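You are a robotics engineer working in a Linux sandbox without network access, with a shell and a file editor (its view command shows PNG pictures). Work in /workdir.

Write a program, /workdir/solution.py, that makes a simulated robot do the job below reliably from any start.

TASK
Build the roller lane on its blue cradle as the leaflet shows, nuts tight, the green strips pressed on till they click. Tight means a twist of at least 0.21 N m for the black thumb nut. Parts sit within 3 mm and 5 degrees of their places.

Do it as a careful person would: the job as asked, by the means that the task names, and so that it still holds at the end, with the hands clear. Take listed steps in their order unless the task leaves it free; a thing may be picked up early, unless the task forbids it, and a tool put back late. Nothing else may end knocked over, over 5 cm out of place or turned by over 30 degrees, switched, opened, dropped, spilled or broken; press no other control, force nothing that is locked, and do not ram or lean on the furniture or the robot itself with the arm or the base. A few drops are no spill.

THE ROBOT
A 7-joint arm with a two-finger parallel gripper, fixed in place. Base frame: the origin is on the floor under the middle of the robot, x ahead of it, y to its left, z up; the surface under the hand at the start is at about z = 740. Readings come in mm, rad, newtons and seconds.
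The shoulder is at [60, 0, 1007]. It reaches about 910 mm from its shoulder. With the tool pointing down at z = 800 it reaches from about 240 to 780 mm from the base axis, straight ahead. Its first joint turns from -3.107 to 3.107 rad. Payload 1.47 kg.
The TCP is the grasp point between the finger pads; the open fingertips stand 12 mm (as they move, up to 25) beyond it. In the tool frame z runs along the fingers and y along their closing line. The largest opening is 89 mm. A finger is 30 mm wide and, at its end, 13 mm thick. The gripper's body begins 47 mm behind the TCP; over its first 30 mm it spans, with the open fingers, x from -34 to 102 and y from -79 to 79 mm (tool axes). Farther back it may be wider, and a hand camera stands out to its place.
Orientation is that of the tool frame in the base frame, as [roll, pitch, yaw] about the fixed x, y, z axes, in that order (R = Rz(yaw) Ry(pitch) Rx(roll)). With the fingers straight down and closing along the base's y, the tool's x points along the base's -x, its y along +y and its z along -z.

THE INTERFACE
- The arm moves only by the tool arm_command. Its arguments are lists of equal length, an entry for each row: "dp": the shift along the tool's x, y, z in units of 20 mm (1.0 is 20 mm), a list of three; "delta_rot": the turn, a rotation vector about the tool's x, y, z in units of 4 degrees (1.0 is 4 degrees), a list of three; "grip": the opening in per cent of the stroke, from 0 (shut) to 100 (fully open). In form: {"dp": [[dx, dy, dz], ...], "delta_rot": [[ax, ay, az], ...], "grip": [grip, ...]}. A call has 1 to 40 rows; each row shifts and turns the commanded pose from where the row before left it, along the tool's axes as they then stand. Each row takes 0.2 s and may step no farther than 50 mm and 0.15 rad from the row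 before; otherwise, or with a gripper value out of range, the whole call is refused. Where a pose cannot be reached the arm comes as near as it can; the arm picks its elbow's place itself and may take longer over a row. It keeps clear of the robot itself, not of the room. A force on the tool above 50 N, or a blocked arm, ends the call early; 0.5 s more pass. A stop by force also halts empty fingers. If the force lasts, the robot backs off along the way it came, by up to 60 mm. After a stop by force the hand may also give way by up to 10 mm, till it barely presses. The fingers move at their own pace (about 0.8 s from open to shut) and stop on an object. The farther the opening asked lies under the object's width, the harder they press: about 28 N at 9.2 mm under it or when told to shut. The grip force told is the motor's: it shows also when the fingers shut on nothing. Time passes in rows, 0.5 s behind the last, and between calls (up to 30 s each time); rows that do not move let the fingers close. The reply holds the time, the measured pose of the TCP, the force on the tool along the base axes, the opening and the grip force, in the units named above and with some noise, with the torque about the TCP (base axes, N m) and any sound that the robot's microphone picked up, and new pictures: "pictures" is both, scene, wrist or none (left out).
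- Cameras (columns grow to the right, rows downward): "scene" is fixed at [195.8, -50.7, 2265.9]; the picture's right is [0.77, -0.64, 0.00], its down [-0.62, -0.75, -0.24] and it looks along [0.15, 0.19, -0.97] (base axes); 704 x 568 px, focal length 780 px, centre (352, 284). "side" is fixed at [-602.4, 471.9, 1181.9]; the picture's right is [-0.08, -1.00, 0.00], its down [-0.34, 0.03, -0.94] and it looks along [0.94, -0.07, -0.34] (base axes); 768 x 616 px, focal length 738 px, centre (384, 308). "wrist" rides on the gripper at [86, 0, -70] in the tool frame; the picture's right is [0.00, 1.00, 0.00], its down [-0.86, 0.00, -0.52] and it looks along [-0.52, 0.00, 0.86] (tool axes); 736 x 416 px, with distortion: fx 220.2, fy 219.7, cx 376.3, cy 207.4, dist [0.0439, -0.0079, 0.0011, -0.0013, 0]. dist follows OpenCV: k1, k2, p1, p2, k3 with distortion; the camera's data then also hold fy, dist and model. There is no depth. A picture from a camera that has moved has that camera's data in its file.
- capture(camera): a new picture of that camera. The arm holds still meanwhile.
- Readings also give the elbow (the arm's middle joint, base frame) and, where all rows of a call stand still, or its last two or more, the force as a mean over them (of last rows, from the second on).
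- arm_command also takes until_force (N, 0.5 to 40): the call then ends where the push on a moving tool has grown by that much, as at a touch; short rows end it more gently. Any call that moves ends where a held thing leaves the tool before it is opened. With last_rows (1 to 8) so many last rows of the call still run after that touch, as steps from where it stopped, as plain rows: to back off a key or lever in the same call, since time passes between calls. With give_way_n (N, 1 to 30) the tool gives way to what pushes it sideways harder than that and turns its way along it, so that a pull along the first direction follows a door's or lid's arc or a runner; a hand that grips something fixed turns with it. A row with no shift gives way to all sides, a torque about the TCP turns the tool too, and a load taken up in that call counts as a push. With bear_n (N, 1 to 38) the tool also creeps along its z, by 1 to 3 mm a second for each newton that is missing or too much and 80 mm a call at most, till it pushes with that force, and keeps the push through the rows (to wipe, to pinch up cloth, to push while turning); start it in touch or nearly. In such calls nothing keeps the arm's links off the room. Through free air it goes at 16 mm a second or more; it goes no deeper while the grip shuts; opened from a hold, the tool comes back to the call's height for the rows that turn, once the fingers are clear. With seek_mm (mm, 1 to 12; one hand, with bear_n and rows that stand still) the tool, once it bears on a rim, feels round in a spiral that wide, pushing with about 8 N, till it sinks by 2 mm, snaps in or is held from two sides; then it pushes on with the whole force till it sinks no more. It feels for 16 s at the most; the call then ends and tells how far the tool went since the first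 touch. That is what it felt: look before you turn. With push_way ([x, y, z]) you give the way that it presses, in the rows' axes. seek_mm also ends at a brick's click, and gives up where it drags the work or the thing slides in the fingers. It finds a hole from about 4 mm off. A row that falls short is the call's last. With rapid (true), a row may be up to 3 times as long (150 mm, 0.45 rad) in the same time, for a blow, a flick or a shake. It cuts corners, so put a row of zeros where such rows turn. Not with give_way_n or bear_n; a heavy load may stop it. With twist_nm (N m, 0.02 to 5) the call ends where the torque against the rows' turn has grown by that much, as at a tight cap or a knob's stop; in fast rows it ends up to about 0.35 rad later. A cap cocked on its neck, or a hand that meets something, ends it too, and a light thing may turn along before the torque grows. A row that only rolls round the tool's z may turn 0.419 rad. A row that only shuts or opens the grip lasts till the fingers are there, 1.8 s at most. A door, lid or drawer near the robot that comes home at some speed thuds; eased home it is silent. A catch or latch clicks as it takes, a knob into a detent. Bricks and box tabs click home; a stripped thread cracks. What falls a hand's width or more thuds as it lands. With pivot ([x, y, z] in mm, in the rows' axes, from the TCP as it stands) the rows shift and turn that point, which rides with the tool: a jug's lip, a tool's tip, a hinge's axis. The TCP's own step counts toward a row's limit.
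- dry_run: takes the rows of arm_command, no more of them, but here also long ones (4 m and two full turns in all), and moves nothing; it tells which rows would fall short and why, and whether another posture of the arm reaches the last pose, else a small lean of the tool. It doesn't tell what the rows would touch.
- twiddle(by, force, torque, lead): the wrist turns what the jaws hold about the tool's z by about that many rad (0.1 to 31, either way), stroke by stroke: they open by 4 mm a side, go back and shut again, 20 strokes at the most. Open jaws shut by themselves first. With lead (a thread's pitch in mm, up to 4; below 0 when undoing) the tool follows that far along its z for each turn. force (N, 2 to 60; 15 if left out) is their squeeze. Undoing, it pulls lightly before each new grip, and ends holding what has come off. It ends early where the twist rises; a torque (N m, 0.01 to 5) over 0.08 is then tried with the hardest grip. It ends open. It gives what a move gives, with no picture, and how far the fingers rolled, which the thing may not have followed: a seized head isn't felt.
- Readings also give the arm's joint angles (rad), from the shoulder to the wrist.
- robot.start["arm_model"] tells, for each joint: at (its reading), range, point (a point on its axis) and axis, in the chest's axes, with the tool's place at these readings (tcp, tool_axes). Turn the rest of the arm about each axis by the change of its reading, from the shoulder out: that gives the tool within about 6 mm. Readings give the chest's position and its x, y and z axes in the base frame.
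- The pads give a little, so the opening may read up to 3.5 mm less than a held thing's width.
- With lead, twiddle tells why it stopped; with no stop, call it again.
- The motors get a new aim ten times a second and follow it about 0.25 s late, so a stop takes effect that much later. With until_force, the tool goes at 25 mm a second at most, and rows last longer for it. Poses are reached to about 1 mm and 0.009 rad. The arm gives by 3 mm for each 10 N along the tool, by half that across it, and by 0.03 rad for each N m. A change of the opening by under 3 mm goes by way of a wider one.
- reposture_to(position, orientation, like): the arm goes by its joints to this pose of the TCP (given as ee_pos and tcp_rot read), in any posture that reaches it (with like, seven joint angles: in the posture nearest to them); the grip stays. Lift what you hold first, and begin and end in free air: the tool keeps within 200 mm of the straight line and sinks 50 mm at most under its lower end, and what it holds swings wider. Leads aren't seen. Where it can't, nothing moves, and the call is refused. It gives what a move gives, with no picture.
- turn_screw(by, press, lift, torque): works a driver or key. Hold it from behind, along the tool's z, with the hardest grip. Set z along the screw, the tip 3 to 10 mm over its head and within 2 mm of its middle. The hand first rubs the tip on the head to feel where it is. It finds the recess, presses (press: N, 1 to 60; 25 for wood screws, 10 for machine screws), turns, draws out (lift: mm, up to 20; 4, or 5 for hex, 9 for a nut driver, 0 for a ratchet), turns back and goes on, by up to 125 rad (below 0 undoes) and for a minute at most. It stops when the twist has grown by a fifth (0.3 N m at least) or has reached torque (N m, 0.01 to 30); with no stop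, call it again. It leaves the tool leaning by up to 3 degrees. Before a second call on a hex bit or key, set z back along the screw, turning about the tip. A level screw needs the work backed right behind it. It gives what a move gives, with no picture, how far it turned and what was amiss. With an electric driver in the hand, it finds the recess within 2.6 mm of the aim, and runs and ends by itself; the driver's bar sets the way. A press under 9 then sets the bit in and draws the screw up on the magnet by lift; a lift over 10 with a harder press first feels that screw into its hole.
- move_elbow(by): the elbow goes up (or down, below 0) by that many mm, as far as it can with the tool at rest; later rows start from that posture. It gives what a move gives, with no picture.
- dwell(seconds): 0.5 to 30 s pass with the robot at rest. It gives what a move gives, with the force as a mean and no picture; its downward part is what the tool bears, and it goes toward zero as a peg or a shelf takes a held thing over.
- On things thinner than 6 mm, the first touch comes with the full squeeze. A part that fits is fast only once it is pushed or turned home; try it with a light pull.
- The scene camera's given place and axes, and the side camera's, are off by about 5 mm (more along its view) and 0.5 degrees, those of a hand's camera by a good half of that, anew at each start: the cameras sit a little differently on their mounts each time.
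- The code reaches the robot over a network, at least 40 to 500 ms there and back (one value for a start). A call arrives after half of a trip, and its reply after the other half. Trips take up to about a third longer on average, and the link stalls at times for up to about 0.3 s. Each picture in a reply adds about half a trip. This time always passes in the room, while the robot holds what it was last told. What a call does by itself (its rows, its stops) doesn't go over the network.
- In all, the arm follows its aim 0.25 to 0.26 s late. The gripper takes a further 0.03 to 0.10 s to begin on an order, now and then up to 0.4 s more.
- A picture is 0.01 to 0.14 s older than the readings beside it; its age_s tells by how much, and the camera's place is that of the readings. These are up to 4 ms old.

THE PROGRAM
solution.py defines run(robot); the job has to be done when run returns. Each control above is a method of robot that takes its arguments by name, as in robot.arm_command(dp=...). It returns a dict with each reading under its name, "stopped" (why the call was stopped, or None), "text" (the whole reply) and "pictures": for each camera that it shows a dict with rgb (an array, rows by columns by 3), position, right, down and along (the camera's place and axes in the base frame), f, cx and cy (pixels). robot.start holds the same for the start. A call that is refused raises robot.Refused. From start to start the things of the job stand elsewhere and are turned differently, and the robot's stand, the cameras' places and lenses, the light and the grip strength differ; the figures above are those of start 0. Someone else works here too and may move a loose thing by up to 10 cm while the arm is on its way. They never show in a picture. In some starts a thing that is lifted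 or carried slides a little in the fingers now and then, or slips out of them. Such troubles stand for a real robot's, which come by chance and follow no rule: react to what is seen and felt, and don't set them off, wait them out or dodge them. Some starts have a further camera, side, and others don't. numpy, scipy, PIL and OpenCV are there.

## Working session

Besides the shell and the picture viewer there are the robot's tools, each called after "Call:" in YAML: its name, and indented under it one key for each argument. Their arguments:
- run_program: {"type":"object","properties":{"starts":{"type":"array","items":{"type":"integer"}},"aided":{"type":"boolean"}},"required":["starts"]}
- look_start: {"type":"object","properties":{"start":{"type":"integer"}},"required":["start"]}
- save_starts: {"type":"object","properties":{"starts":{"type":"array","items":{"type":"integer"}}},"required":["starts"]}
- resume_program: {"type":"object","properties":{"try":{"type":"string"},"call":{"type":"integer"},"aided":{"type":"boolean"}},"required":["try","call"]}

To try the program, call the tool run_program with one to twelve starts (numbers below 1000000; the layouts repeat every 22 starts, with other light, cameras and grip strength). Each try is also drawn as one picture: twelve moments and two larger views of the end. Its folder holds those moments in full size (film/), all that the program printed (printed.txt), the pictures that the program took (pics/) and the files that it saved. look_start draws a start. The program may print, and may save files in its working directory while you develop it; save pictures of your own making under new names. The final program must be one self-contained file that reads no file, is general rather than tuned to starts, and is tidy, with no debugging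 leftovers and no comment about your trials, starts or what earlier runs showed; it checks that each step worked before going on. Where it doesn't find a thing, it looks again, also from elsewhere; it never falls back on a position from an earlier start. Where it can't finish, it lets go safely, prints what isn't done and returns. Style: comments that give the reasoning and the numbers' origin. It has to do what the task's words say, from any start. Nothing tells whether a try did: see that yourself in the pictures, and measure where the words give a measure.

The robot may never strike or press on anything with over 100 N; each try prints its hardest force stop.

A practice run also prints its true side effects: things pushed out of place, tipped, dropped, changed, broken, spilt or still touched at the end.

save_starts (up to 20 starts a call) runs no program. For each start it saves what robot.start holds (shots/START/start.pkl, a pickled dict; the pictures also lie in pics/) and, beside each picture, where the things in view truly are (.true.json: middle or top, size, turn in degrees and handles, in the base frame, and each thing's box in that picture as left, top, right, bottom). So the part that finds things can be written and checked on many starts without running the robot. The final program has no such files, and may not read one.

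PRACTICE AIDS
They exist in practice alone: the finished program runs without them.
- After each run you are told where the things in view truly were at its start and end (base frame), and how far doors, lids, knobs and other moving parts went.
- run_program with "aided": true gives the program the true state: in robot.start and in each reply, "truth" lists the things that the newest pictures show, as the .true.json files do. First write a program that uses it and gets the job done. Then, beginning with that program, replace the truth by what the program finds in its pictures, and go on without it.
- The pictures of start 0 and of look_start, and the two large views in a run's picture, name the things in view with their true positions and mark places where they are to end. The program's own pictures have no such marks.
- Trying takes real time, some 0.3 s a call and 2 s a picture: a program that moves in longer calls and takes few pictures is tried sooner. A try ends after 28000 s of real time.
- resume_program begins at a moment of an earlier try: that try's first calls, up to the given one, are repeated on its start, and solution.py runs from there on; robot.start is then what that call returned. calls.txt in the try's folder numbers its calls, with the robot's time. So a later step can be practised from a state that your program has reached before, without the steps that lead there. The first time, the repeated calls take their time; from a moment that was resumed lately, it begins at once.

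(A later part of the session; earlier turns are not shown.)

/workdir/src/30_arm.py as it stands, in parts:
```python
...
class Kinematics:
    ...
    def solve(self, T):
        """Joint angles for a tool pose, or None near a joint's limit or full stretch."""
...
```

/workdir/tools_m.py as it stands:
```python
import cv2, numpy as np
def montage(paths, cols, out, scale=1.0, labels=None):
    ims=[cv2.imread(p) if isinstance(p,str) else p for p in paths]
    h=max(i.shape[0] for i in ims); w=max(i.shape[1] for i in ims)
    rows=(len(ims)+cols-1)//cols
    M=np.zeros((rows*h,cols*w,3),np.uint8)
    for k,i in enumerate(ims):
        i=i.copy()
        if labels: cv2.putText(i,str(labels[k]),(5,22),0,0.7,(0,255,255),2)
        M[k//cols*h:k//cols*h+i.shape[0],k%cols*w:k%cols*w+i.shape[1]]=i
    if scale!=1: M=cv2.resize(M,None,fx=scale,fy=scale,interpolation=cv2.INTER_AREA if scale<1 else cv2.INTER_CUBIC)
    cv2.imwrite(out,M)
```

Call:
run_program:
  starts: [1,2,3,4,5,6,7,8,9,10,11,12]
  aided: true

```text
start 1: the program ran to its end; ended at 32 s after 31 calls; force stops 0; side effects: none; picture: runs/011_start1/film.png
truly, at the start (base frame, mm): blue lane cradle middle [440.0, -7.0, 757.0], turned -90.0 degrees; slotted rail middle [593.0, 51.0, 757.0], turned -95.0 degrees; slotted rail middle [671.0, 50.0, 757.0], turned -91.0 degrees; white roller middle [330.0, 305.0, 751.0], turned -87.0 degrees; white roller middle [406.0, 467.0, 751.0], turned -131.0 degrees; white roller middle [577.0, 256.0, 762.0], turned 0.0 degrees; white roller middle [598.0, 348.0, 760.0], turned -100.0 degrees; red brake roller middle [433.0, 348.0, 762.0], turned 0.0 degrees; white roller middle [453.0, 188.0, 751.0], turned 161.0 degrees; white roller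 middle [577.0, 490.0, 751.0], turned 166.0 degrees; red brake roller middle [677.0, 364.0, 751.0], turned -97.0 degrees; yellow end stop middle [492.0, -231.0, 782.0], turned -53.0 degrees; green guide strip middle [532.0, -323.0, 751.0], turned -4.0 degrees; green guide strip middle [572.0, -379.0, 751.0], turned 5.0 degrees; black thumb nut middle [385.0, -237.0, 762.0], turned -122.0 degrees; black thumb nut middle [490.0, -447.0, 762.0], turned 175.0 degrees
truly, at the end (base frame, mm): blue lane cradle middle [440.0, -7.0, 757.0], turned -90.0 degrees; slotted rail middle [593.0, 51.0, 757.0], turned -95.0 degrees; slotted rail middle [671.0, 50.0, 757.0], turned -91.0 degrees; white roller middle [330.0, 305.0, 751.0], turned -87.0 degrees; white roller middle [406.0, 467.0, 751.0], turned -131.0 degrees; white roller middle [577.0, 256.0, 762.0], turned 0.0 degrees; white roller middle [598.0, 348.0, 760.0], turned -100.0 degrees; red brake roller middle [433.0, 348.0, 762.0], turned 0.0 degrees; white roller middle [453.0, 188.0, 751.0], turned 161.0 degrees; white roller middle [577.0, 490.0, 751.0], turned 166.0 degrees; red brake roller middle [677.0, 364.0, 751.0], turned -97.0 degrees; yellow end stop middle [492.0, -231.0, 782.0], turned -53.0 degrees; green guide strip middle [532.0, -323.0, 751.0], turned -4.0 degrees; green guide strip middle [572.0, -379.0, 751.0], turned 5.0 degrees; black thumb nut middle [385.0, -237.0, 762.0], turned -122.0 degrees; black thumb nut middle [490.0, -447.0, 762.0], turned 175.0 degrees
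t 31.9

start 2: the program crashed; ended at 14 s after 10 calls; force stops 0; side effects: none; picture: runs/011_start2/film.png
truly, at the start (base frame, mm): blue lane cradle middle [352.0, 341.0, 757.0], turned -45.0 degrees; slotted rail middle [436.0, 481.0, 757.0], turned -49.0 degrees; slotted rail middle [566.0, 506.0, 757.0], turned 134.0 degrees; white roller middle [128.0, 555.0, 762.0], turned 45.0 degrees; white roller middle [17.0, 698.0, 751.0], turned 103.0 degrees; white roller middle [262.0, 624.0, 762.0], turned 45.0 degrees; white roller middle [194.0, 465.0, 751.0], turned -126.0 degrees; red brake roller middle [19.0, 524.0, 751.0], turned 140.0 degrees; white roller middle [183.0, 688.0, 760.0], turned -63.0 degrees; white roller middle [136.0, 799.0, 751.0], turned -138.0 degrees; red brake roller middle [253.0, 766.0, 751.0], turned 123.0 degrees; yellow end stop middle [669.0, 310.0, 782.0], turned -48.0 degrees; green guide strip middle [735.0, 52.0, 751.0], turned 35.0 degrees; green guide strip middle [719.0, 157.0, 751.0], turned 49.0 degrees; black thumb nut middle [521.0, 184.0, 762.0], turned 62.0 degrees; black thumb nut middle [595.0, 236.0, 762.0], turned -118.0 degrees
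truly, at the end (base frame, mm): blue lane cradle middle [352.0, 341.0, 757.0], turned -45.0 degrees; slotted rail middle [436.0, 481.0, 757.0], turned -49.0 degrees; slotted rail middle [566.0, 506.0, 757.0], turned 134.0 degrees; white roller middle [128.0, 555.0, 762.0], turned 45.0 degrees; white roller middle [17.0, 698.0, 751.0], turned 103.0 degrees; white roller middle [262.0, 624.0, 762.0], turned 45.0 degrees; white roller middle [194.0, 465.0, 751.0], turned -126.0 degrees; red brake roller middle [19.0, 524.0, 751.0], turned 140.0 degrees; white roller middle [183.0, 688.0, 760.0], turned -63.0 degrees; white roller middle [136.0, 799.0, 751.0], turned -138.0 degrees; red brake roller middle [253.0, 766.0, 751.0], turned 123.0 degrees; yellow end stop middle [669.0, 310.0, 782.0], turned -48.0 degrees; green guide strip middle [735.0, 52.0, 751.0], turned 35.0 degrees; green guide strip middle [719.0, 157.0, 751.0], turned 49.0 degrees; black thumb nut middle [521.0, 184.0, 762.0], turned 62.0 degrees; black thumb nut middle [595.0, 236.0, 762.0], turned -118.0 degrees
Traceback (most recent call last):
  File "solution.py", line 245, in run
    b+=b0; go(camera_at((S[0]+r*np.cos(np.radians(b)),S[1]+r*np.sin(np.radians(b)),740+h),b+180,lean),'survey')
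           ~~^^^^^^^^^^^^^^^^^^^^^^^^^^^^^^^^^^^^^^^^^^^^^^^^^^^^^^^^^^^^^^^^^^^^^^^^^^^^^^^^^^^^^^^^^^^^^^^^^^
  File "solution.py", line 240, in go
    a.swing(T); r=robot.capture(camera='wrist')
    ~~~~~~~^^^
  File "solution.py", line 213, in swing
    s.note(s.robot.reposture_to(position=T[:3,3].tolist(),orientation=Rotation.from_matrix(T[:3,:3]).as_euler('xyz').tolist(),like=q.tolist()))
           ~~~~~~~~~~~~~~~~~~~~^^^^^^^^^^^^^^^^^^^^^^^^^^^^^^^^^^^^^^^^^^^^^^^^^^^^^^^^^^^^^^^^^^^^^^^^^^^^^^^^^^^^^^^^^^^^^^^^^^^^^^^^^^^^^^^
Refused: it found no way there; nothing moved

start 3: the program ran to its end; ended at 40 s after 31 calls; force stops 0; side effects: none; picture: runs/011_start3/film.png
truly, at the start (base frame, mm): blue lane cradle middle [387.0, 235.0, 757.0], turned -45.0 degrees; slotted rail middle [481.0, 336.0, 757.0], turned 137.0 degrees; slotted rail middle [517.0, 421.0, 757.0], turned -45.0 degrees; white roller middle [163.0, 449.0, 762.0], turned 45.0 degrees; white roller middle [19.0, 472.0, 751.0], turned 130.0 degrees; white roller middle [253.0, 392.0, 751.0], turned -116.0 degrees; white roller middle [344.0, 642.0, 751.0], turned 94.0 degrees; red brake roller middle [33.0, 576.0, 751.0], turned 126.0 degrees; white roller middle [196.0, 416.0, 762.0], turned 45.0 degrees; white roller middle [104.0, 640.0, 751.0], turned -35.0 degrees; red brake roller middle [319.0, 516.0, 760.0], turned -41.0 degrees; yellow end stop middle [679.0, 187.0, 782.0], turned -37.0 degrees; green guide strip middle [716.0, 138.0, 751.0], turned -132.0 degrees; green guide strip middle [734.0, 27.0, 751.0], turned 49.0 degrees; black thumb nut middle [729.0, -76.0, 762.0], turned 104.0 degrees; black thumb nut middle [697.0, 285.0, 762.0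], turned 31.0 degrees
truly, at the end (base frame, mm): blue lane cradle middle [387.0, 235.0, 757.0], turned -45.0 degrees; slotted rail middle [481.0, 336.0, 757.0], turned 137.0 degrees; slotted rail middle [517.0, 421.0, 757.0], turned -45.0 degrees; white roller middle [163.0, 449.0, 762.0], turned 45.0 degrees; white roller middle [19.0, 472.0, 751.0], turned 130.0 degrees; white roller middle [253.0, 392.0, 751.0], turned -116.0 degrees; white roller middle [344.0, 642.0, 751.0], turned 94.0 degrees; red brake roller middle [33.0, 576.0, 751.0], turned 126.0 degrees; white roller middle [196.0, 416.0, 762.0], turned 45.0 degrees; white roller middle [104.0, 640.0, 751.0], turned -35.0 degrees; red brake roller middle [319.0, 516.0, 760.0], turned -41.0 degrees; yellow end stop middle [679.0, 187.0, 782.0], turned -37.0 degrees; green guide strip middle [716.0, 138.0, 751.0], turned -132.0 degrees; green guide strip middle [734.0, 27.0, 751.0], turned 49.0 degrees; black thumb nut middle [729.0, -76.0, 762.0], turned 104.0 degrees; black thumb nut middle [697.0, 285.0, 762.0], turned 31.0 degrees
t 39.6

start 4: the program ran to its end; ended at 39 s after 31 calls; force stops 0; side effects: none; picture: runs/011_start4/film.png
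truly, at the start (base frame, mm): blue lane cradle middle [390.0, 193.0, 757.0], turned -90.0 degrees; slotted rail middle [538.0, 195.0, 757.0], turned -95.0 degrees; slotted rail middle [634.0, 202.0, 757.0], turned -94.0 degrees; white roller middle [410.0, 503.0, 760.0], turned 78.0 degrees; white roller middle [383.0, 594.0, 762.0], turned 0.0 degrees; white roller middle [287.0, 532.0, 751.0], turned -97.0 degrees; white roller middle [651.0, 537.0, 751.0], turned -143.0 degrees; red brake roller middle [490.0, 678.0, 751.0], turned -79.0 degrees; white roller middle [388.0, 395.0, 751.0], turned -155.0 degrees; white roller middle [332.0, 665.0, 751.0], turned -168.0 degrees; red brake roller middle [603.0, 656.0, 751.0], turned 110.0 degrees; yellow end stop middle [516.0, -97.0, 782.0], turned -114.0 degrees; green guide strip middle [487.0, -244.0, 751.0], turned 11.0 degrees; green guide strip middle [472.0, -177.0, 751.0], turned -1.0 degrees; black thumb nut middle [350.0, -22.0, 762.0], turned -83.0 degrees; black thumb nut middle [436.0, 0.0, 762.0], turned -76.0 degrees
truly, at the end (base frame, mm): blue lane cradle middle [390.0, 193.0, 757.0], turned -90.0 degrees; slotted rail middle [538.0, 195.0, 757.0], turned -95.0 degrees; slotted rail middle [634.0, 202.0, 757.0], turned -94.0 degrees; white roller middle [410.0, 503.0, 760.0], turned 78.0 degrees; white roller middle [383.0, 594.0, 762.0], turned 0.0 degrees; white roller middle [287.0, 532.0, 751.0], turned -97.0 degrees; white roller middle [651.0, 537.0, 751.0], turned -143.0 degrees; red brake roller middle [490.0, 678.0, 751.0], turned -79.0 degrees; white roller middle [388.0, 395.0, 751.0], turned -155.0 degrees; white roller middle [332.0, 665.0, 751.0], turned -168.0 degrees;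 red brake roller middle [603.0, 656.0, 751.0], turned 110.0 degrees; yellow end stop middle [516.0, -97.0, 782.0], turned -114.0 degrees; green guide strip middle [487.0, -244.0, 751.0], turned 11.0 degrees; green guide strip middle [472.0, -177.0, 751.0], turned -1.0 degrees; black thumb nut middle [350.0, -22.0, 762.0], turned -83.0 degrees; black thumb nut middle [436.0, 0.0, 762.0], turned -76.0 degrees
t 38.2

start 5: the program crashed; ended at 1 s after 2 calls; force stops 0; side effects: none; picture: runs/011_start5/film.png
truly, at the start (base frame, mm): blue lane cradle middle [340.0, -107.0, 757.0], turned -90.0 degrees; slotted rail middle [498.0, -76.0, 757.0], turned -88.0 degrees; slotted rail middle [601.0, -93.0, 757.0], turned -88.0 degrees; white roller middle [247.0, 322.0, 751.0], turned 53.0 degrees; white roller middle [350.0, 349.0, 756.0], turned -98.0 degrees; white roller middle [477.0, 156.0, 762.0], turned 0.0 degrees; white roller middle [583.0, 195.0, 751.0], turned -114.0 degrees; red brake roller middle [246.0, 171.0, 751.0], turned -94.0 degrees; white roller middle [333.0, 156.0, 762.0], turned 0.0 degrees; white roller middle [498.0, 335.0, 757.0], turned 114.0 degrees; red brake roller middle [459.0, 119.0, 751.0], turned 1.0 degrees; yellow end stop middle [574.0, -341.0, 782.0], turned -100.0 degrees; green guide strip middle [492.0, -425.0, 751.0], turned -174.0 degrees; green guide strip middle [375.0, -479.0, 751.0], turned 3.0 degrees; black thumb nut middle [511.0, -530.0, 762.0], turned -32.0 degrees; black thumb nut middle [348.0, -311.0, 762.0], turned -95.0 degrees
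truly, at the end (base frame, mm): blue lane cradle middle [340.0, -107.0, 757.0], turned -90.0 degrees; slotted rail middle [498.0, -76.0, 757.0], turned -88.0 degrees; slotted rail middle [601.0, -93.0, 757.0], turned -88.0 degrees; white roller middle [247.0, 322.0, 751.0], turned 53.0 degrees; white roller middle [350.0, 349.0, 756.0], turned -98.0 degrees; white roller middle [477.0, 156.0, 762.0], turned 0.0 degrees; white roller middle [583.0, 195.0, 751.0], turned -114.0 degrees; red brake roller middle [246.0, 171.0, 751.0], turned -94.0 degrees; white roller middle [333.0, 156.0, 762.0], turned 0.0 degrees; white roller middle [498.0, 335.0, 757.0], turned 114.0 degrees; red brake roller middle [459.0, 119.0, 751.0], turned 1.0 degrees; yellow end stop middle [574.0, -341.0, 782.0], turned -100.0 degrees; green guide strip middle [492.0, -425.0, 751.0], turned -174.0 degrees; green guide strip middle [375.0, -479.0, 751.0], turned 3.0 degrees; black thumb nut middle [511.0, -530.0, 762.0], turned -32.0 degrees; black thumb nut middle [348.0, -311.0, 762.0], turned -95.0 degrees
Traceback (most recent call last):
  File "solution.py", line 245, in run
    b+=b0; go(camera_at((S[0]+r*np.cos(np.radians(b)),S[1]+r*np.sin(np.radians(b)),740+h),b+180,lean),'survey')
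           ~~^^^^^^^^^^^^^^^^^^^^^^^^^^^^^^^^^^^^^^^^^^^^^^^^^^^^^^^^^^^^^^^^^^^^^^^^^^^^^^^^^^^^^^^^^^^^^^^^^^
  File "solution.py", line 240, in go
    a.swing(T); r=robot.capture(camera='wrist')
    ~~~~~~~^^^
  File "solution.py", line 213, in swing
    s.note(s.robot.reposture_to(position=T[:3,3].tolist(),orientation=Rotation.from_matrix(T[:3,:3]).as_euler('xyz').tolist(),like=q.tolist()))
           ~~~~~~~~~~~~~~~~~~~~^^^^^^^^^^^^^^^^^^^^^^^^^^^^^^^^^^^^^^^^^^^^^^^^^^^^^^^^^^^^^^^^^^^^^^^^^^^^^^^^^^^^^^^^^^^^^^^^^^^^^^^^^^^^^^^
Refused: it found no way there; nothing moved

start 6: the program ran to its end; ended at 47 s after 31 calls; force stops 0; side effects: none; picture: runs/011_start6/film.png
truly, at the start (base frame, mm): blue lane cradle middle [387.0, 306.0, 757.0], turned -45.0 degrees; slotted rail middle [461.0, 442.0, 757.0], turned -42.0 degrees; slotted rail middle [426.0, 610.0, 757.0], turned 136.0 degrees; white roller middle [100.0, 394.0, 751.0], turned 132.0 degrees; white roller middle [75.0, 552.0, 762.0], turned 43.0 degrees; white roller middle [275.0, 549.0, 762.0], turned 43.0 degrees; white roller middle [212.0, 616.0, 762.0], turned 43.0 degrees; red brake roller middle [107.0, 518.0, 762.0], turned 43.0 degrees; white roller middle [48.0, 622.0, 751.0], turned 6.0 degrees; white roller middle [154.0, 774.0, 751.0], turned 3.0 degrees; red brake roller middle [244.0, 582.0, 762.0], turned 43.0 degrees; yellow end stop middle [573.0, 190.0, 782.0], turned -51.0 degrees; green guide strip middle [659.0, 137.0, 751.0], turned 49.0 degrees; green guide strip middle [698.0, 106.0, 751.0], turned 47.0 degrees; black thumb nut middle [661.0, 314.0, 762.0], turned 71.0 degrees; black thumb nut middle [764.0, -2.0, 762.0], turned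 -56.0 degrees
truly, at the end (base frame, mm): blue lane cradle middle [387.0, 306.0, 757.0], turned -45.0 degrees; slotted rail middle [461.0, 442.0, 757.0], turned -42.0 degrees; slotted rail middle [426.0, 610.0, 757.0], turned 136.0 degrees; white roller middle [100.0, 394.0, 751.0], turned 132.0 degrees; white roller middle [75.0, 552.0, 762.0], turned 43.0 degrees; white roller middle [275.0, 549.0, 762.0], turned 43.0 degrees; white roller middle [212.0, 616.0, 762.0], turned 43.0 degrees; red brake roller middle [107.0, 518.0, 762.0], turned 43.0 degrees; white roller middle [48.0, 622.0, 751.0], turned 6.0 degrees; white roller middle [154.0, 774.0, 751.0], turned 3.0 degrees; red brake roller middle [244.0, 582.0, 762.0], turned 43.0 degrees; yellow end stop middle [573.0, 190.0, 782.0], turned -51.0 degrees; green guide strip middle [659.0, 137.0, 751.0], turned 49.0 degrees; green guide strip middle [698.0, 106.0, 751.0], turned 47.0 degrees; black thumb nut middle [661.0, 314.0, 762.0], turned 71.0 degrees; black thumb nut middle [764.0, -2.0, 762.0], turned -56.0 degrees
t 46.4

start 7: the program ran to its end; ended at 37 s after 31 calls; force stops 0; side effects: none; picture: runs/011_start7/film.png
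truly, at the start (base frame, mm): blue lane cradle middle [440.0, 43.0, 757.0], turned -90.0 degrees; slotted rail middle [582.0, 76.0, 757.0], turned -89.0 degrees; slotted rail middle [663.0, 127.0, 757.0], turned -85.0 degrees; white roller middle [402.0, 329.0, 762.0], turned 0.0 degrees; white roller middle [401.0, 421.0, 762.0], turned 0.0 degrees; white roller middle [680.0, 428.0, 751.0], turned 80.0 degrees; white roller middle [545.0, 376.0, 762.0], turned 0.0 degrees; red brake roller middle [401.0, 375.0, 762.0], turned 0.0 degrees; white roller middle [455.0, 506.0, 751.0], turned 12.0 degrees; white roller middle [550.0, 485.0, 756.0], turned 99.0 degrees; red brake roller middle [546.0, 330.0, 762.0], turned 0.0 degrees; yellow end stop middle [574.0, -187.0, 782.0], turned -57.0 degrees; green guide strip middle [531.0, -257.0, 751.0], turned -1.0 degrees; green guide strip middle [535.0, -372.0, 751.0], turned -29.0 degrees; black thumb nut middle [682.0, -186.0, 762.0], turned 84.0 degrees; black thumb nut middle [379.0, -198.0, 762.0], turned 22.0 degrees
truly, at the end (base frame, mm): blue lane cradle middle [440.0, 43.0, 757.0], turned -90.0 degrees; slotted rail middle [582.0, 76.0, 757.0], turned -89.0 degrees; slotted rail middle [663.0, 127.0, 757.0], turned -85.0 degrees; white roller middle [402.0, 329.0, 762.0], turned 0.0 degrees; white roller middle [401.0, 421.0, 762.0], turned 0.0 degrees; white roller middle [680.0, 428.0, 751.0], turned 80.0 degrees; white roller middle [545.0, 376.0, 762.0], turned 0.0 degrees; red brake roller middle [401.0, 375.0, 762.0], turned 0.0 degrees; white roller middle [455.0, 506.0, 751.0], turned 12.0 degrees; white roller middle [550.0, 485.0, 756.0], turned 99.0 degrees; red brake roller middle [546.0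, 330.0, 762.0], turned 0.0 degrees; yellow end stop middle [574.0, -187.0, 782.0], turned -57.0 degrees; green guide strip middle [531.0, -257.0, 751.0], turned -1.0 degrees; green guide strip middle [535.0, -372.0, 751.0], turned -29.0 degrees; black thumb nut middle [682.0, -186.0, 762.0], turned 84.0 degrees; black thumb nut middle [379.0, -198.0, 762.0], turned 22.0 degrees
t 37.1

start 8: the program crashed; ended at 1 s after 2 calls; force stops 0; side effects: none; picture: runs/011_start8/film.png
truly, at the start (base frame, mm): blue lane cradle middle [390.0, -157.0, 757.0], turned -90.0 degrees; slotted rail middle [539.0, -133.0, 757.0], turned -93.0 degrees; slotted rail middle [619.0, -126.0, 757.0], turned -88.0 degrees; white roller middle [380.0, 43.0, 751.0], turned -160.0 degrees; white roller middle [395.0, 300.0, 751.0], turned 5.0 degrees; white roller middle [580.0, 323.0, 751.0], turned 170.0 degrees; white roller middle [637.0, 215.0, 751.0], turned -83.0 degrees; red brake roller middle [383.0, 198.0, 762.0], turned 0.0 degrees; white roller middle [383.0, 106.0, 762.0], turned 0.0 degrees; white roller middle [527.0, 244.0, 762.0], turned 0.0 degrees; red brake roller middle [527.0, 152.0, 762.0], turned 0.0 degrees; yellow end stop middle [600.0, -352.0, 782.0], turned -94.0 degrees; green guide strip middle [468.0, -485.0, 751.0], turned 4.0 degrees; green guide strip middle [439.0, -552.0, 751.0], turned 3.0 degrees; black thumb nut middle [499.0, -351.0, 762.0], turned 102.0 degrees; black thumb nut middle [326.0, -385.0, 762.0], turned -25.0 degrees
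truly, at the end (base frame, mm): blue lane cradle middle [390.0, -157.0, 757.0], turned -90.0 degrees; slotted rail middle [539.0, -133.0, 757.0], turned -93.0 degrees; slotted rail middle [619.0, -126.0, 757.0], turned -88.0 degrees; white roller middle [380.0, 43.0, 751.0], turned -160.0 degrees; white roller middle [395.0, 300.0, 751.0], turned 5.0 degrees; white roller middle [580.0, 323.0, 751.0], turned 170.0 degrees; white roller middle [637.0, 215.0, 751.0], turned -83.0 degrees; red brake roller middle [383.0, 198.0, 762.0], turned 0.0 degrees; white roller middle [383.0, 106.0, 762.0], turned 0.0 degrees; white roller middle [527.0, 244.0, 762.0], turned 0.0 degrees; red brake roller middle [527.0, 152.0, 762.0], turned 0.0 degrees; yellow end stop middle [600.0, -352.0, 782.0], turned -94.0 degrees; green guide strip middle [468.0, -485.0, 751.0], turned 4.0 degrees; green guide strip middle [439.0, -552.0, 751.0], turned 3.0 degrees; black thumb nut middle [499.0, -351.0, 762.0], turned 102.0 degrees; black thumb nut middle [326.0, -385.0, 762.0], turned -25.0 degrees
Traceback (most recent call last):
  File "solution.py", line 245, in run
    b+=b0; go(camera_at((S[0]+r*np.cos(np.radians(b)),S[1]+r*np.sin(np.radians(b)),740+h),b+180,lean),'survey')
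           ~~^^^^^^^^^^^^^^^^^^^^^^^^^^^^^^^^^^^^^^^^^^^^^^^^^^^^^^^^^^^^^^^^^^^^^^^^^^^^^^^^^^^^^^^^^^^^^^^^^^
  File "solution.py", line 240, in go
    a.swing(T); r=robot.capture(camera='wrist')
    ~~~~~~~^^^
  File "solution.py", line 213, in swing
    s.note(s.robot.reposture_to(position=T[:3,3].tolist(),orientation=Rotation.from_matrix(T[:3,:3]).as_euler('xyz').tolist(),like=q.tolist()))
           ~~~~~~~~~~~~~~~~~~~~^^^^^^^^^^^^^^^^^^^^^^^^^^^^^^^^^^^^^^^^^^^^^^^^^^^^^^^^^^^^^^^^^^^^^^^^^^^^^^^^^^^^^^^^^^^^^^^^^^^^^^^^^^^^^^^
Refused: it found no way there; nothing moved

start 9: the program crashed; ended at 12 s after 10 calls; force stops 0; side effects: none; picture: runs/011_start9/film.png
truly, at the start (base frame, mm): blue lane cradle middle [352.0, 341.0, 757.0], turned -45.0 degrees; slotted rail middle [426.0, 483.0, 757.0], turned -48.0 degrees; slotted rail middle [491.0, 544.0, 757.0], turned -52.0 degrees; white roller middle [128.0, 555.0, 762.0], turned 45.0 degrees; white roller middle [124.0, 799.0, 751.0], turned -100.0 degrees; white roller middle [234.0, 526.0, 751.0], turned 45.0 degrees; white roller middle [279.0, 740.0, 751.0], turned 148.0 degrees; red brake roller middle [96.0, 588.0, 762.0], turned 45.0 degrees; white roller middle [75.0, 475.0, 751.0], turned -47.0 degrees; white roller middle [70.0, 767.0, 751.0], turned 136.0 degrees; red brake roller middle [230.0, 657.0, 762.0], turned 45.0 degrees; yellow end stop middle [633.0, 285.0, 782.0], turned -32.0 degrees; green guide strip middle [619.0, 169.0, 751.0], turned 47.0 degrees; green guide strip middle [661.0, 115.0, 751.0], turned 37.0 degrees; black thumb nut middle [697.0, 339.0, 762.0], turned 25.0 degrees; black thumb nut middle [484.0, 110.0, 762.0], turned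 -113.0 degrees
truly, at the end (base frame, mm): blue lane cradle middle [352.0, 341.0, 757.0], turned -45.0 degrees; slotted rail middle [426.0, 483.0, 757.0], turned -48.0 degrees; slotted rail middle [491.0, 544.0, 757.0], turned -52.0 degrees; white roller middle [128.0, 555.0, 762.0], turned 45.0 degrees; white roller middle [124.0, 799.0, 751.0], turned -100.0 degrees; white roller middle [234.0, 526.0, 751.0], turned 45.0 degrees; white roller middle [279.0, 740.0, 751.0], turned 148.0 degrees; red brake roller middle [96.0, 588.0, 762.0], turned 45.0 degrees; white roller middle [75.0, 475.0, 751.0], turned -47.0 degrees; white roller middle [70.0, 767.0, 751.0], turned 136.0 degrees; red brake roller middle [230.0, 657.0, 762.0], turned 45.0 degrees; yellow end stop middle [633.0, 285.0, 782.0], turned -32.0 degrees; green guide strip middle [619.0, 169.0, 751.0], turned 47.0 degrees; green guide strip middle [661.0, 115.0, 751.0], turned 37.0 degrees; black thumb nut middle [697.0, 339.0, 762.0], turned 25.0 degrees; black thumb nut middle [484.0, 110.0, 762.0], turned -113.0 degrees
Traceback (most recent call last):
  File "solution.py", line 245, in run
    b+=b0; go(camera_at((S[0]+r*np.cos(np.radians(b)),S[1]+r*np.sin(np.radians(b)),740+h),b+180,lean),'survey')
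           ~~^^^^^^^^^^^^^^^^^^^^^^^^^^^^^^^^^^^^^^^^^^^^^^^^^^^^^^^^^^^^^^^^^^^^^^^^^^^^^^^^^^^^^^^^^^^^^^^^^^
  File "solution.py", line 240, in go
    a.swing(T); r=robot.capture(camera='wrist')
    ~~~~~~~^^^
  File "solution.py", line 213, in swing
    s.note(s.robot.reposture_to(position=T[:3,3].tolist(),orientation=Rotation.from_matrix(T[:3,:3]).as_euler('xyz').tolist(),like=q.tolist()))
           ~~~~~~~~~~~~~~~~~~~~^^^^^^^^^^^^^^^^^^^^^^^^^^^^^^^^^^^^^^^^^^^^^^^^^^^^^^^^^^^^^^^^^^^^^^^^^^^^^^^^^^^^^^^^^^^^^^^^^^^^^^^^^^^^^^^
Refused: it found no way there; nothing moved

start 10: the program ran to its end; ended at 40 s after 31 calls; force stops 0; side effects: none; picture: runs/011_start10/film.png
truly, at the start (base frame, mm): blue lane cradle middle [340.0, 43.0, 757.0], turned -90.0 degrees; slotted rail middle [494.0, 89.0, 757.0], turned -91.0 degrees; slotted rail middle [569.0, 80.0, 757.0], turned -90.0 degrees; white roller middle [333.0, 352.0, 762.0], turned 0.0 degrees; white roller middle [457.0, 405.0, 760.0], turned -100.0 degrees; white roller middle [477.0, 306.0, 762.0], turned 0.0 degrees; white roller middle [241.0, 287.0, 751.0], turned -76.0 degrees; red brake roller middle [333.0, 398.0, 762.0], turned 0.0 degrees; white roller middle [324.0, 537.0, 751.0], turned 146.0 degrees; white roller middle [467.0, 542.0, 751.0], turned 123.0 degrees; red brake roller middle [396.0, 243.0, 751.0], turned -158.0 degrees; yellow end stop middle [521.0, -144.0, 782.0], turned -114.0 degrees; green guide strip middle [409.0, -452.0, 751.0], turned -15.0 degrees; green guide strip middle [574.0, -265.0, 751.0], turned -178.0 degrees; black thumb nut middle [252.0, -233.0, 762.0], turned 162.0 degrees; black thumb nut middle [367.0, -331.0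, 762.0], turned 39.0 degrees
truly, at the end (base frame, mm): blue lane cradle middle [340.0, 43.0, 757.0], turned -90.0 degrees; slotted rail middle [494.0, 89.0, 757.0], turned -91.0 degrees; slotted rail middle [569.0, 80.0, 757.0], turned -90.0 degrees; white roller middle [333.0, 352.0, 762.0], turned 0.0 degrees; white roller middle [457.0, 405.0, 760.0], turned -100.0 degrees; white roller middle [477.0, 306.0, 762.0], turned 0.0 degrees; white roller middle [241.0, 287.0, 751.0], turned -76.0 degrees; red brake roller middle [333.0, 398.0, 762.0], turned 0.0 degrees; white roller middle [324.0, 537.0, 751.0], turned 146.0 degrees; white roller middle [467.0, 542.0, 751.0], turned 123.0 degrees; red brake roller middle [396.0, 243.0, 751.0], turned -158.0 degrees; yellow end stop middle [521.0, -144.0, 782.0], turned -114.0 degrees; green guide strip middle [409.0, -452.0, 751.0], turned -15.0 degrees; green guide strip middle [574.0, -265.0, 751.0], turned -178.0 degrees; black thumb nut middle [252.0, -233.0, 762.0], turned 162.0 degrees; black thumb nut middle [367.0, -331.0, 762.0], turned 39.0 degrees
t 39.5

start 11: the program ran to its end; ended at 32 s after 31 calls; force stops 0; side effects: none; picture: runs/011_start11/film.png
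truly, at the start (base frame, mm): blue lane cradle middle [387.0, 235.0, 757.0], turned -45.0 degrees; slotted rail middle [474.0, 373.0, 757.0], turned -44.0 degrees; slotted rail middle [536.0, 409.0, 757.0], turned -44.0 degrees; white roller middle [163.0, 449.0, 762.0], turned 45.0 degrees; white roller middle [98.0, 514.0, 762.0], turned 45.0 degrees; white roller middle [255.0, 564.0, 760.0], turned -33.0 degrees; white roller middle [151.0, 575.0, 760.0], turned 135.0 degrees; red brake roller middle [373.0, 622.0, 751.0], turned -46.0 degrees; white roller middle [252.0, 355.0, 751.0], turned 68.0 degrees; white roller middle [197.0, 683.0, 751.0], turned 38.0 degrees; red brake roller middle [27.0, 535.0, 751.0], turned 32.0 degrees; yellow end stop middle [696.0, 216.0, 782.0], turned -49.0 degrees; green guide strip middle [776.0, 138.0, 751.0], turned 48.0 degrees; green guide strip middle [719.0, -47.0, 751.0], turned -116.0 degrees; black thumb nut middle [526.0, 84.0, 762.0], turned -155.0 degrees; black thumb nut middle [637.0, 139.0, 762.0], turned 135.0 degrees
truly, at the end (base frame, mm): blue lane cradle middle [387.0, 235.0, 757.0], turned -45.0 degrees; slotted rail middle [474.0, 373.0, 757.0], turned -44.0 degrees; slotted rail middle [536.0, 409.0, 757.0], turned -44.0 degrees; white roller middle [163.0, 449.0, 762.0], turned 45.0 degrees; white roller middle [98.0, 514.0, 762.0], turned 45.0 degrees; white roller middle [255.0, 564.0, 760.0], turned -33.0 degrees; white roller middle [151.0, 575.0, 760.0], turned 135.0 degrees; red brake roller middle [373.0, 622.0, 751.0], turned -46.0 degrees; white roller middle [252.0, 355.0, 751.0], turned 68.0 degrees; white roller middle [197.0, 683.0, 751.0], turned 38.0 degrees; red brake roller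 middle [27.0, 535.0, 751.0], turned 32.0 degrees; yellow end stop middle [696.0, 216.0, 782.0], turned -49.0 degrees; green guide strip middle [776.0, 138.0, 751.0], turned 48.0 degrees; green guide strip middle [719.0, -47.0, 751.0], turned -116.0 degrees; black thumb nut middle [526.0, 84.0, 762.0], turned -155.0 degrees; black thumb nut middle [637.0, 139.0, 762.0], turned 135.0 degrees
t 31.6

start 12: the program ran to its end; ended at 37 s after 31 calls; force stops 0; side effects: none; picture: runs/011_start12/film.png
truly, at the start (base frame, mm): blue lane cradle middle [422.0, 271.0, 757.0], turned -45.0 degrees; slotted rail middle [489.0, 399.0, 757.0], turned -44.0 degrees; slotted rail middle [564.0, 467.0, 757.0], turned 140.0 degrees; white roller middle [199.0, 484.0, 762.0], turned 45.0 degrees; white roller middle [47.0, 531.0, 751.0], turned -142.0 degrees; white roller middle [217.0, 694.0, 751.0], turned -145.0 degrees; white roller middle [300.0, 583.0, 760.0], turned -46.0 degrees; red brake roller middle [166.0, 517.0, 762.0], turned 45.0 degrees; white roller middle [258.0, 426.0, 758.0], turned -60.0 degrees; white roller middle [360.0, 698.0, 751.0], turned -18.0 degrees; red brake roller middle [112.0, 610.0, 756.0], turned -38.0 degrees; yellow end stop middle [733.0, 241.0, 782.0], turned -25.0 degrees; green guide strip middle [776.0, -32.0, 751.0], turned -129.0 degrees; green guide strip middle [695.0, 38.0, 751.0], turned 46.0 degrees; black thumb nut middle [638.0, 246.0, 762.0], turned 51.0 degrees; black thumb nut middle [567.0, 61.0, 762.0], turned 81.0 degrees
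truly, at the end (base frame, mm): blue lane cradle middle [422.0, 271.0, 757.0], turned -45.0 degrees; slotted rail middle [489.0, 399.0, 757.0], turned -44.0 degrees; slotted rail middle [564.0, 467.0, 757.0], turned 140.0 degrees; white roller middle [199.0, 484.0, 762.0], turned 45.0 degrees; white roller middle [47.0, 531.0, 751.0], turned -142.0 degrees; white roller middle [217.0, 694.0, 751.0], turned -145.0 degrees; white roller middle [300.0, 583.0, 760.0], turned -46.0 degrees; red brake roller middle [166.0, 517.0, 762.0], turned 45.0 degrees; white roller middle [258.0, 426.0, 758.0], turned -60.0 degrees; white roller middle [360.0, 698.0, 751.0], turned -18.0 degrees; red brake roller middle [112.0, 610.0, 756.0], turned -38.0 degrees; yellow end stop middle [733.0, 241.0, 782.0], turned -25.0 degrees; green guide strip middle [776.0, -32.0, 751.0], turned -129.0 degrees; green guide strip middle [695.0, 38.0, 751.0], turned 46.0 degrees; black thumb nut middle [638.0, 246.0, 762.0], turned 51.0 degrees; black thumb nut middle [567.0, 61.0, 762.0], turned 81.0 degrees
t 37.1
```

```bash
cd /workdir; ls runs; cat runs/*_start1*/printed.txt | head
```

```text
003_start0
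004_start0
005_start0
006_start0
007_start0
008_start0
010_start0
011_start1
011_start10
011_start11
011_start12
011_start2
011_start3
011_start4
011_start5
011_start6
011_start7
011_start8
011_start9
t 31.9
t 39.5
t 31.6
t 37.1
```

```bash
cd /workdir; export OMP_NUM_THREADS=1 OPENBLAS_NUM_THREADS=1; python - <<'E'
import pickle,numpy as np,cv2
from tools_m import montage
s=pickle.load(open('shots/0/start.pkl','rb'))
def ray(p,uv):
    d=np.array(p['right'])*(uv[0]-p['cx'])+np.array(p['down'])*(uv[1]-p['cy'])+np.array(p['along'])*p['f']; return np.array(p['position']),d/np.linalg.norm(d)
def tri(rs):
    A=sum(np.eye(3)-np.outer(d,d) for o,d in rs); b=sum((np.eye(3)-np.outer(d,d))@o for o,d in rs); return np.linalg.solve(A,b)
print(tri([ray(s['pictures']['side'],(685,575)),ray(s['pictures']['scene'],(162,489))]))
ims=[];lab=[]
for i in range(24):
    s=pickle.load(open(f'shots/{i}/start.pkl','rb')); print(i,s['ee_pos'],s['joint angles'],np.round(s['pictures']['scene']['position']))
    if i in (0,1,2,5,8,9,13,19):
        ims.append((255*(s['pictures']['scene']['rgb'][...,::-1]/255)**0.6).astype(np.uint8)); lab.append(i)
montage(ims,4,'tmp/a.png',0.6,lab)
E
```

```text
[-92.71748639 165.52004539 737.51470529]
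0 [390.2, 139.9, 1055.7] [1.288, -0.564, -0.679, 2.173, -0.346, 1.435, -2.403] [ 196.  -51. 2266.]
1 [518.5, 19.1, 1025.3] [1.641, -0.534, -1.321, 1.918, -0.527, 1.396, -2.681] [ 280.  166. 1912.]
2 [386.3, 142.6, 1068.4] [1.29, -0.565, -0.66, 2.142, -0.337, 1.47, -2.395] [ 187.  262. 1914.]
3 [439.2, 141.4, 997.3] [1.667, -0.606, -1.079, 2.169, -0.543, 1.328, -2.323] [ 325.   54. 1899.]
4 [244.4, 459.7, 1000.4] [1.173, 0.065, 0.017, 1.868, -0.002, 1.21, -1.951] [ 220.  421. 1886.]
5 [279.4, -403.9, 1023.3] [-1.047, -0.063, -0.026, 1.95, -0.002, 1.255, 2.07] [ 190.  229. 1823.]
6 [359.8, 304.0, 999.5] [0.771, -0.162, 0.019, 2.122, 0.003, 1.182, -2.351] [ 504.  444. 1941.]
7 [352.8, 359.0, 988.8] [0.866, -0.035, 0.021, 2.016, 0.0, 1.159, -2.255] [ 552.  -74. 1893.]
8 [409.4, 27.4, 1028.1] [1.368, -0.876, -0.901, 2.236, -0.646, 1.552, -2.438] [ 738. -393. 1835.]
9 [400.9, 207.5, 1047.1] [0.986, -0.295, -0.382, 2.091, -0.112, 1.328, -2.494] [ 460.  372. 2244.]
10 [345.8, 353.1, 986.7] [0.876, -0.063, 0.014, 2.054, 0.002, 1.15, -2.251] [ 684.  364. 1873.]
11 [116.6, 383.1, 1057.9] [1.417, -0.312, 0.007, 2.098, 0.002, 1.356, -1.719] [ 470.  -25. 1868.]
12 [93.9, 462.2, 1066.9] [1.463, -0.054, 0.033, 1.817, 0.002, 1.381, -1.646] [ 391.  -23. 1866.]
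13 [384.5, 3.7, 1064.7] [1.321, -0.962, -0.798, 2.194, -0.634, 1.702, -2.445] [ -67. -216. 2191.]
14 [373.7, 116.5, 1043.2] [1.223, -0.658, -0.646, 2.267, -0.38, 1.436, -2.403] [  89.  -54. 2190.]
15 [395.5, 100.7, 1055.7] [1.23, -0.621, -0.7, 2.19, -0.387, 1.461, -2.468] [ 794.  114. 1847.]
16 [462.0, 27.2, 984.5] [0.934, -0.339, -0.78, 2.227, -0.257, 1.171, -2.857] [ 367.  -73. 1856.]
17 [392.0, 362.8, 1071.4] [0.808, 0.044, 0.023, 1.691, -0.002, 1.407, -2.311] [ -34.  466. 1846.]
18 [446.9, 121.6, 993.0] [1.676, -0.667, -1.11, 2.169, -0.604, 1.353, -2.327] [ 294.  105. 1901.]
19 [231.9, 399.2, 1025.9] [1.145, -0.148, 0.017, 2.032, 0.003, 1.257, -1.979] [ 206.  298. 1906.]
20 [379.7, 174.2, 998.0] [1.192, -0.464, -0.593, 2.316, -0.269, 1.23, -2.402] [ 373.    3. 1863.]
21 [466.9, 259.3, 1010.5] [0.49, 0.017, 0.079, 1.894, -0.002, 1.229, -2.573] [ 467.  167. 1945.]
22 [451.1, 104.1, 1004.3] [1.662, -0.707, -1.101, 2.142, -0.628, 1.407, -2.344] [ 394. -285. 2204.]
23 [410.6, -51.5, 1027.4] [1.251, -0.965, -0.934, 2.217, -0.726, 1.62, -2.59] [ 638.  -62. 1919.]
```

View /workdir/tmp/a.png

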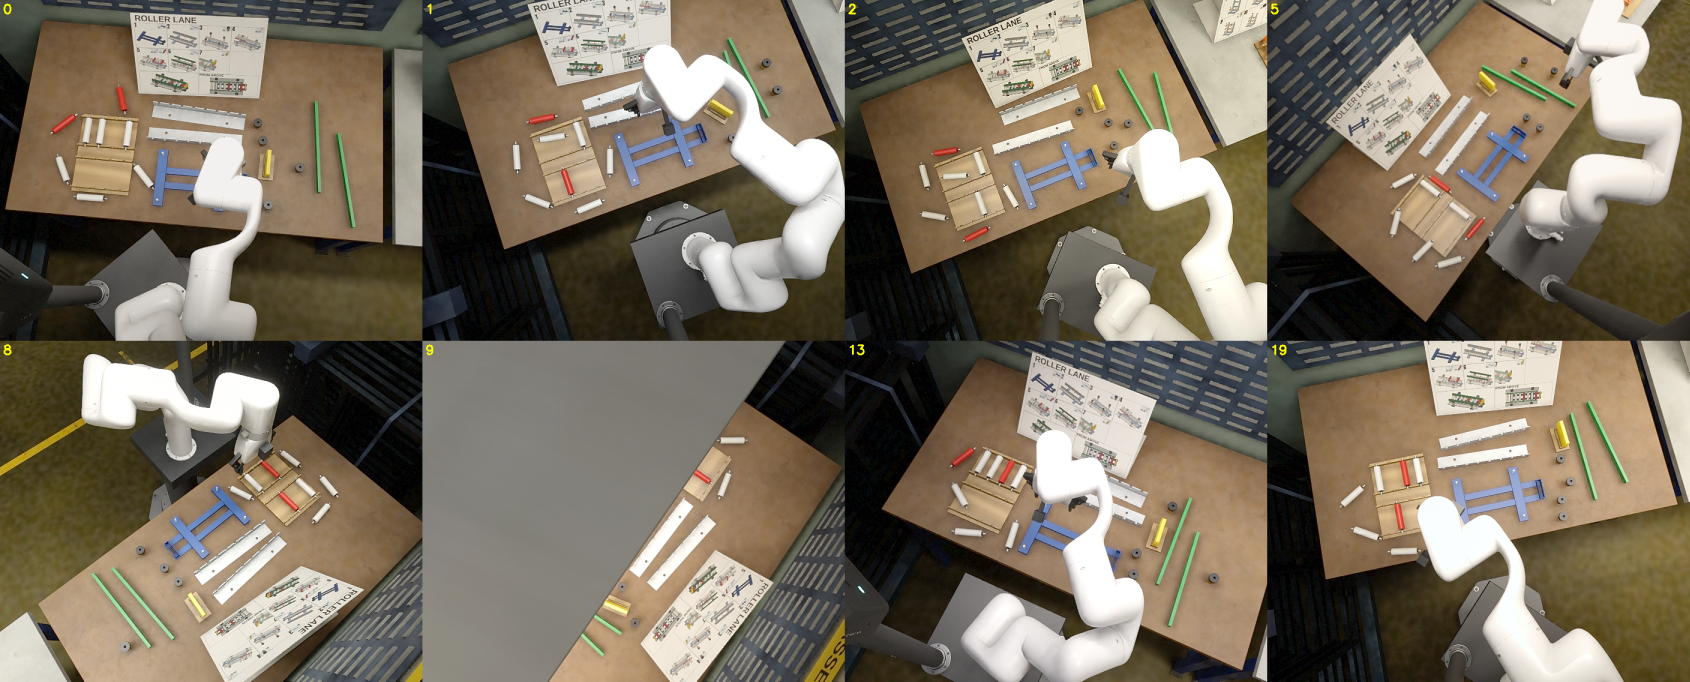

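```bash
cd /workdir; export OMP_NUM_THREADS=1 OPENBLAS_NUM_THREADS=1; python - <<'E'
import pickle,numpy as np,cv2
from tools_m import montage
D=pickle.load(open('runs/011_start4/views.pkl','rb'))
montage([v['pic']['rgb'][...,::-1].copy() for v in D['views']],3,'tmp/a.png',0.8,list(range(15)))
print(len({tuple(t['centre']) for v in D['views'] for t in v['truth']}))
E
```

```text
16
```

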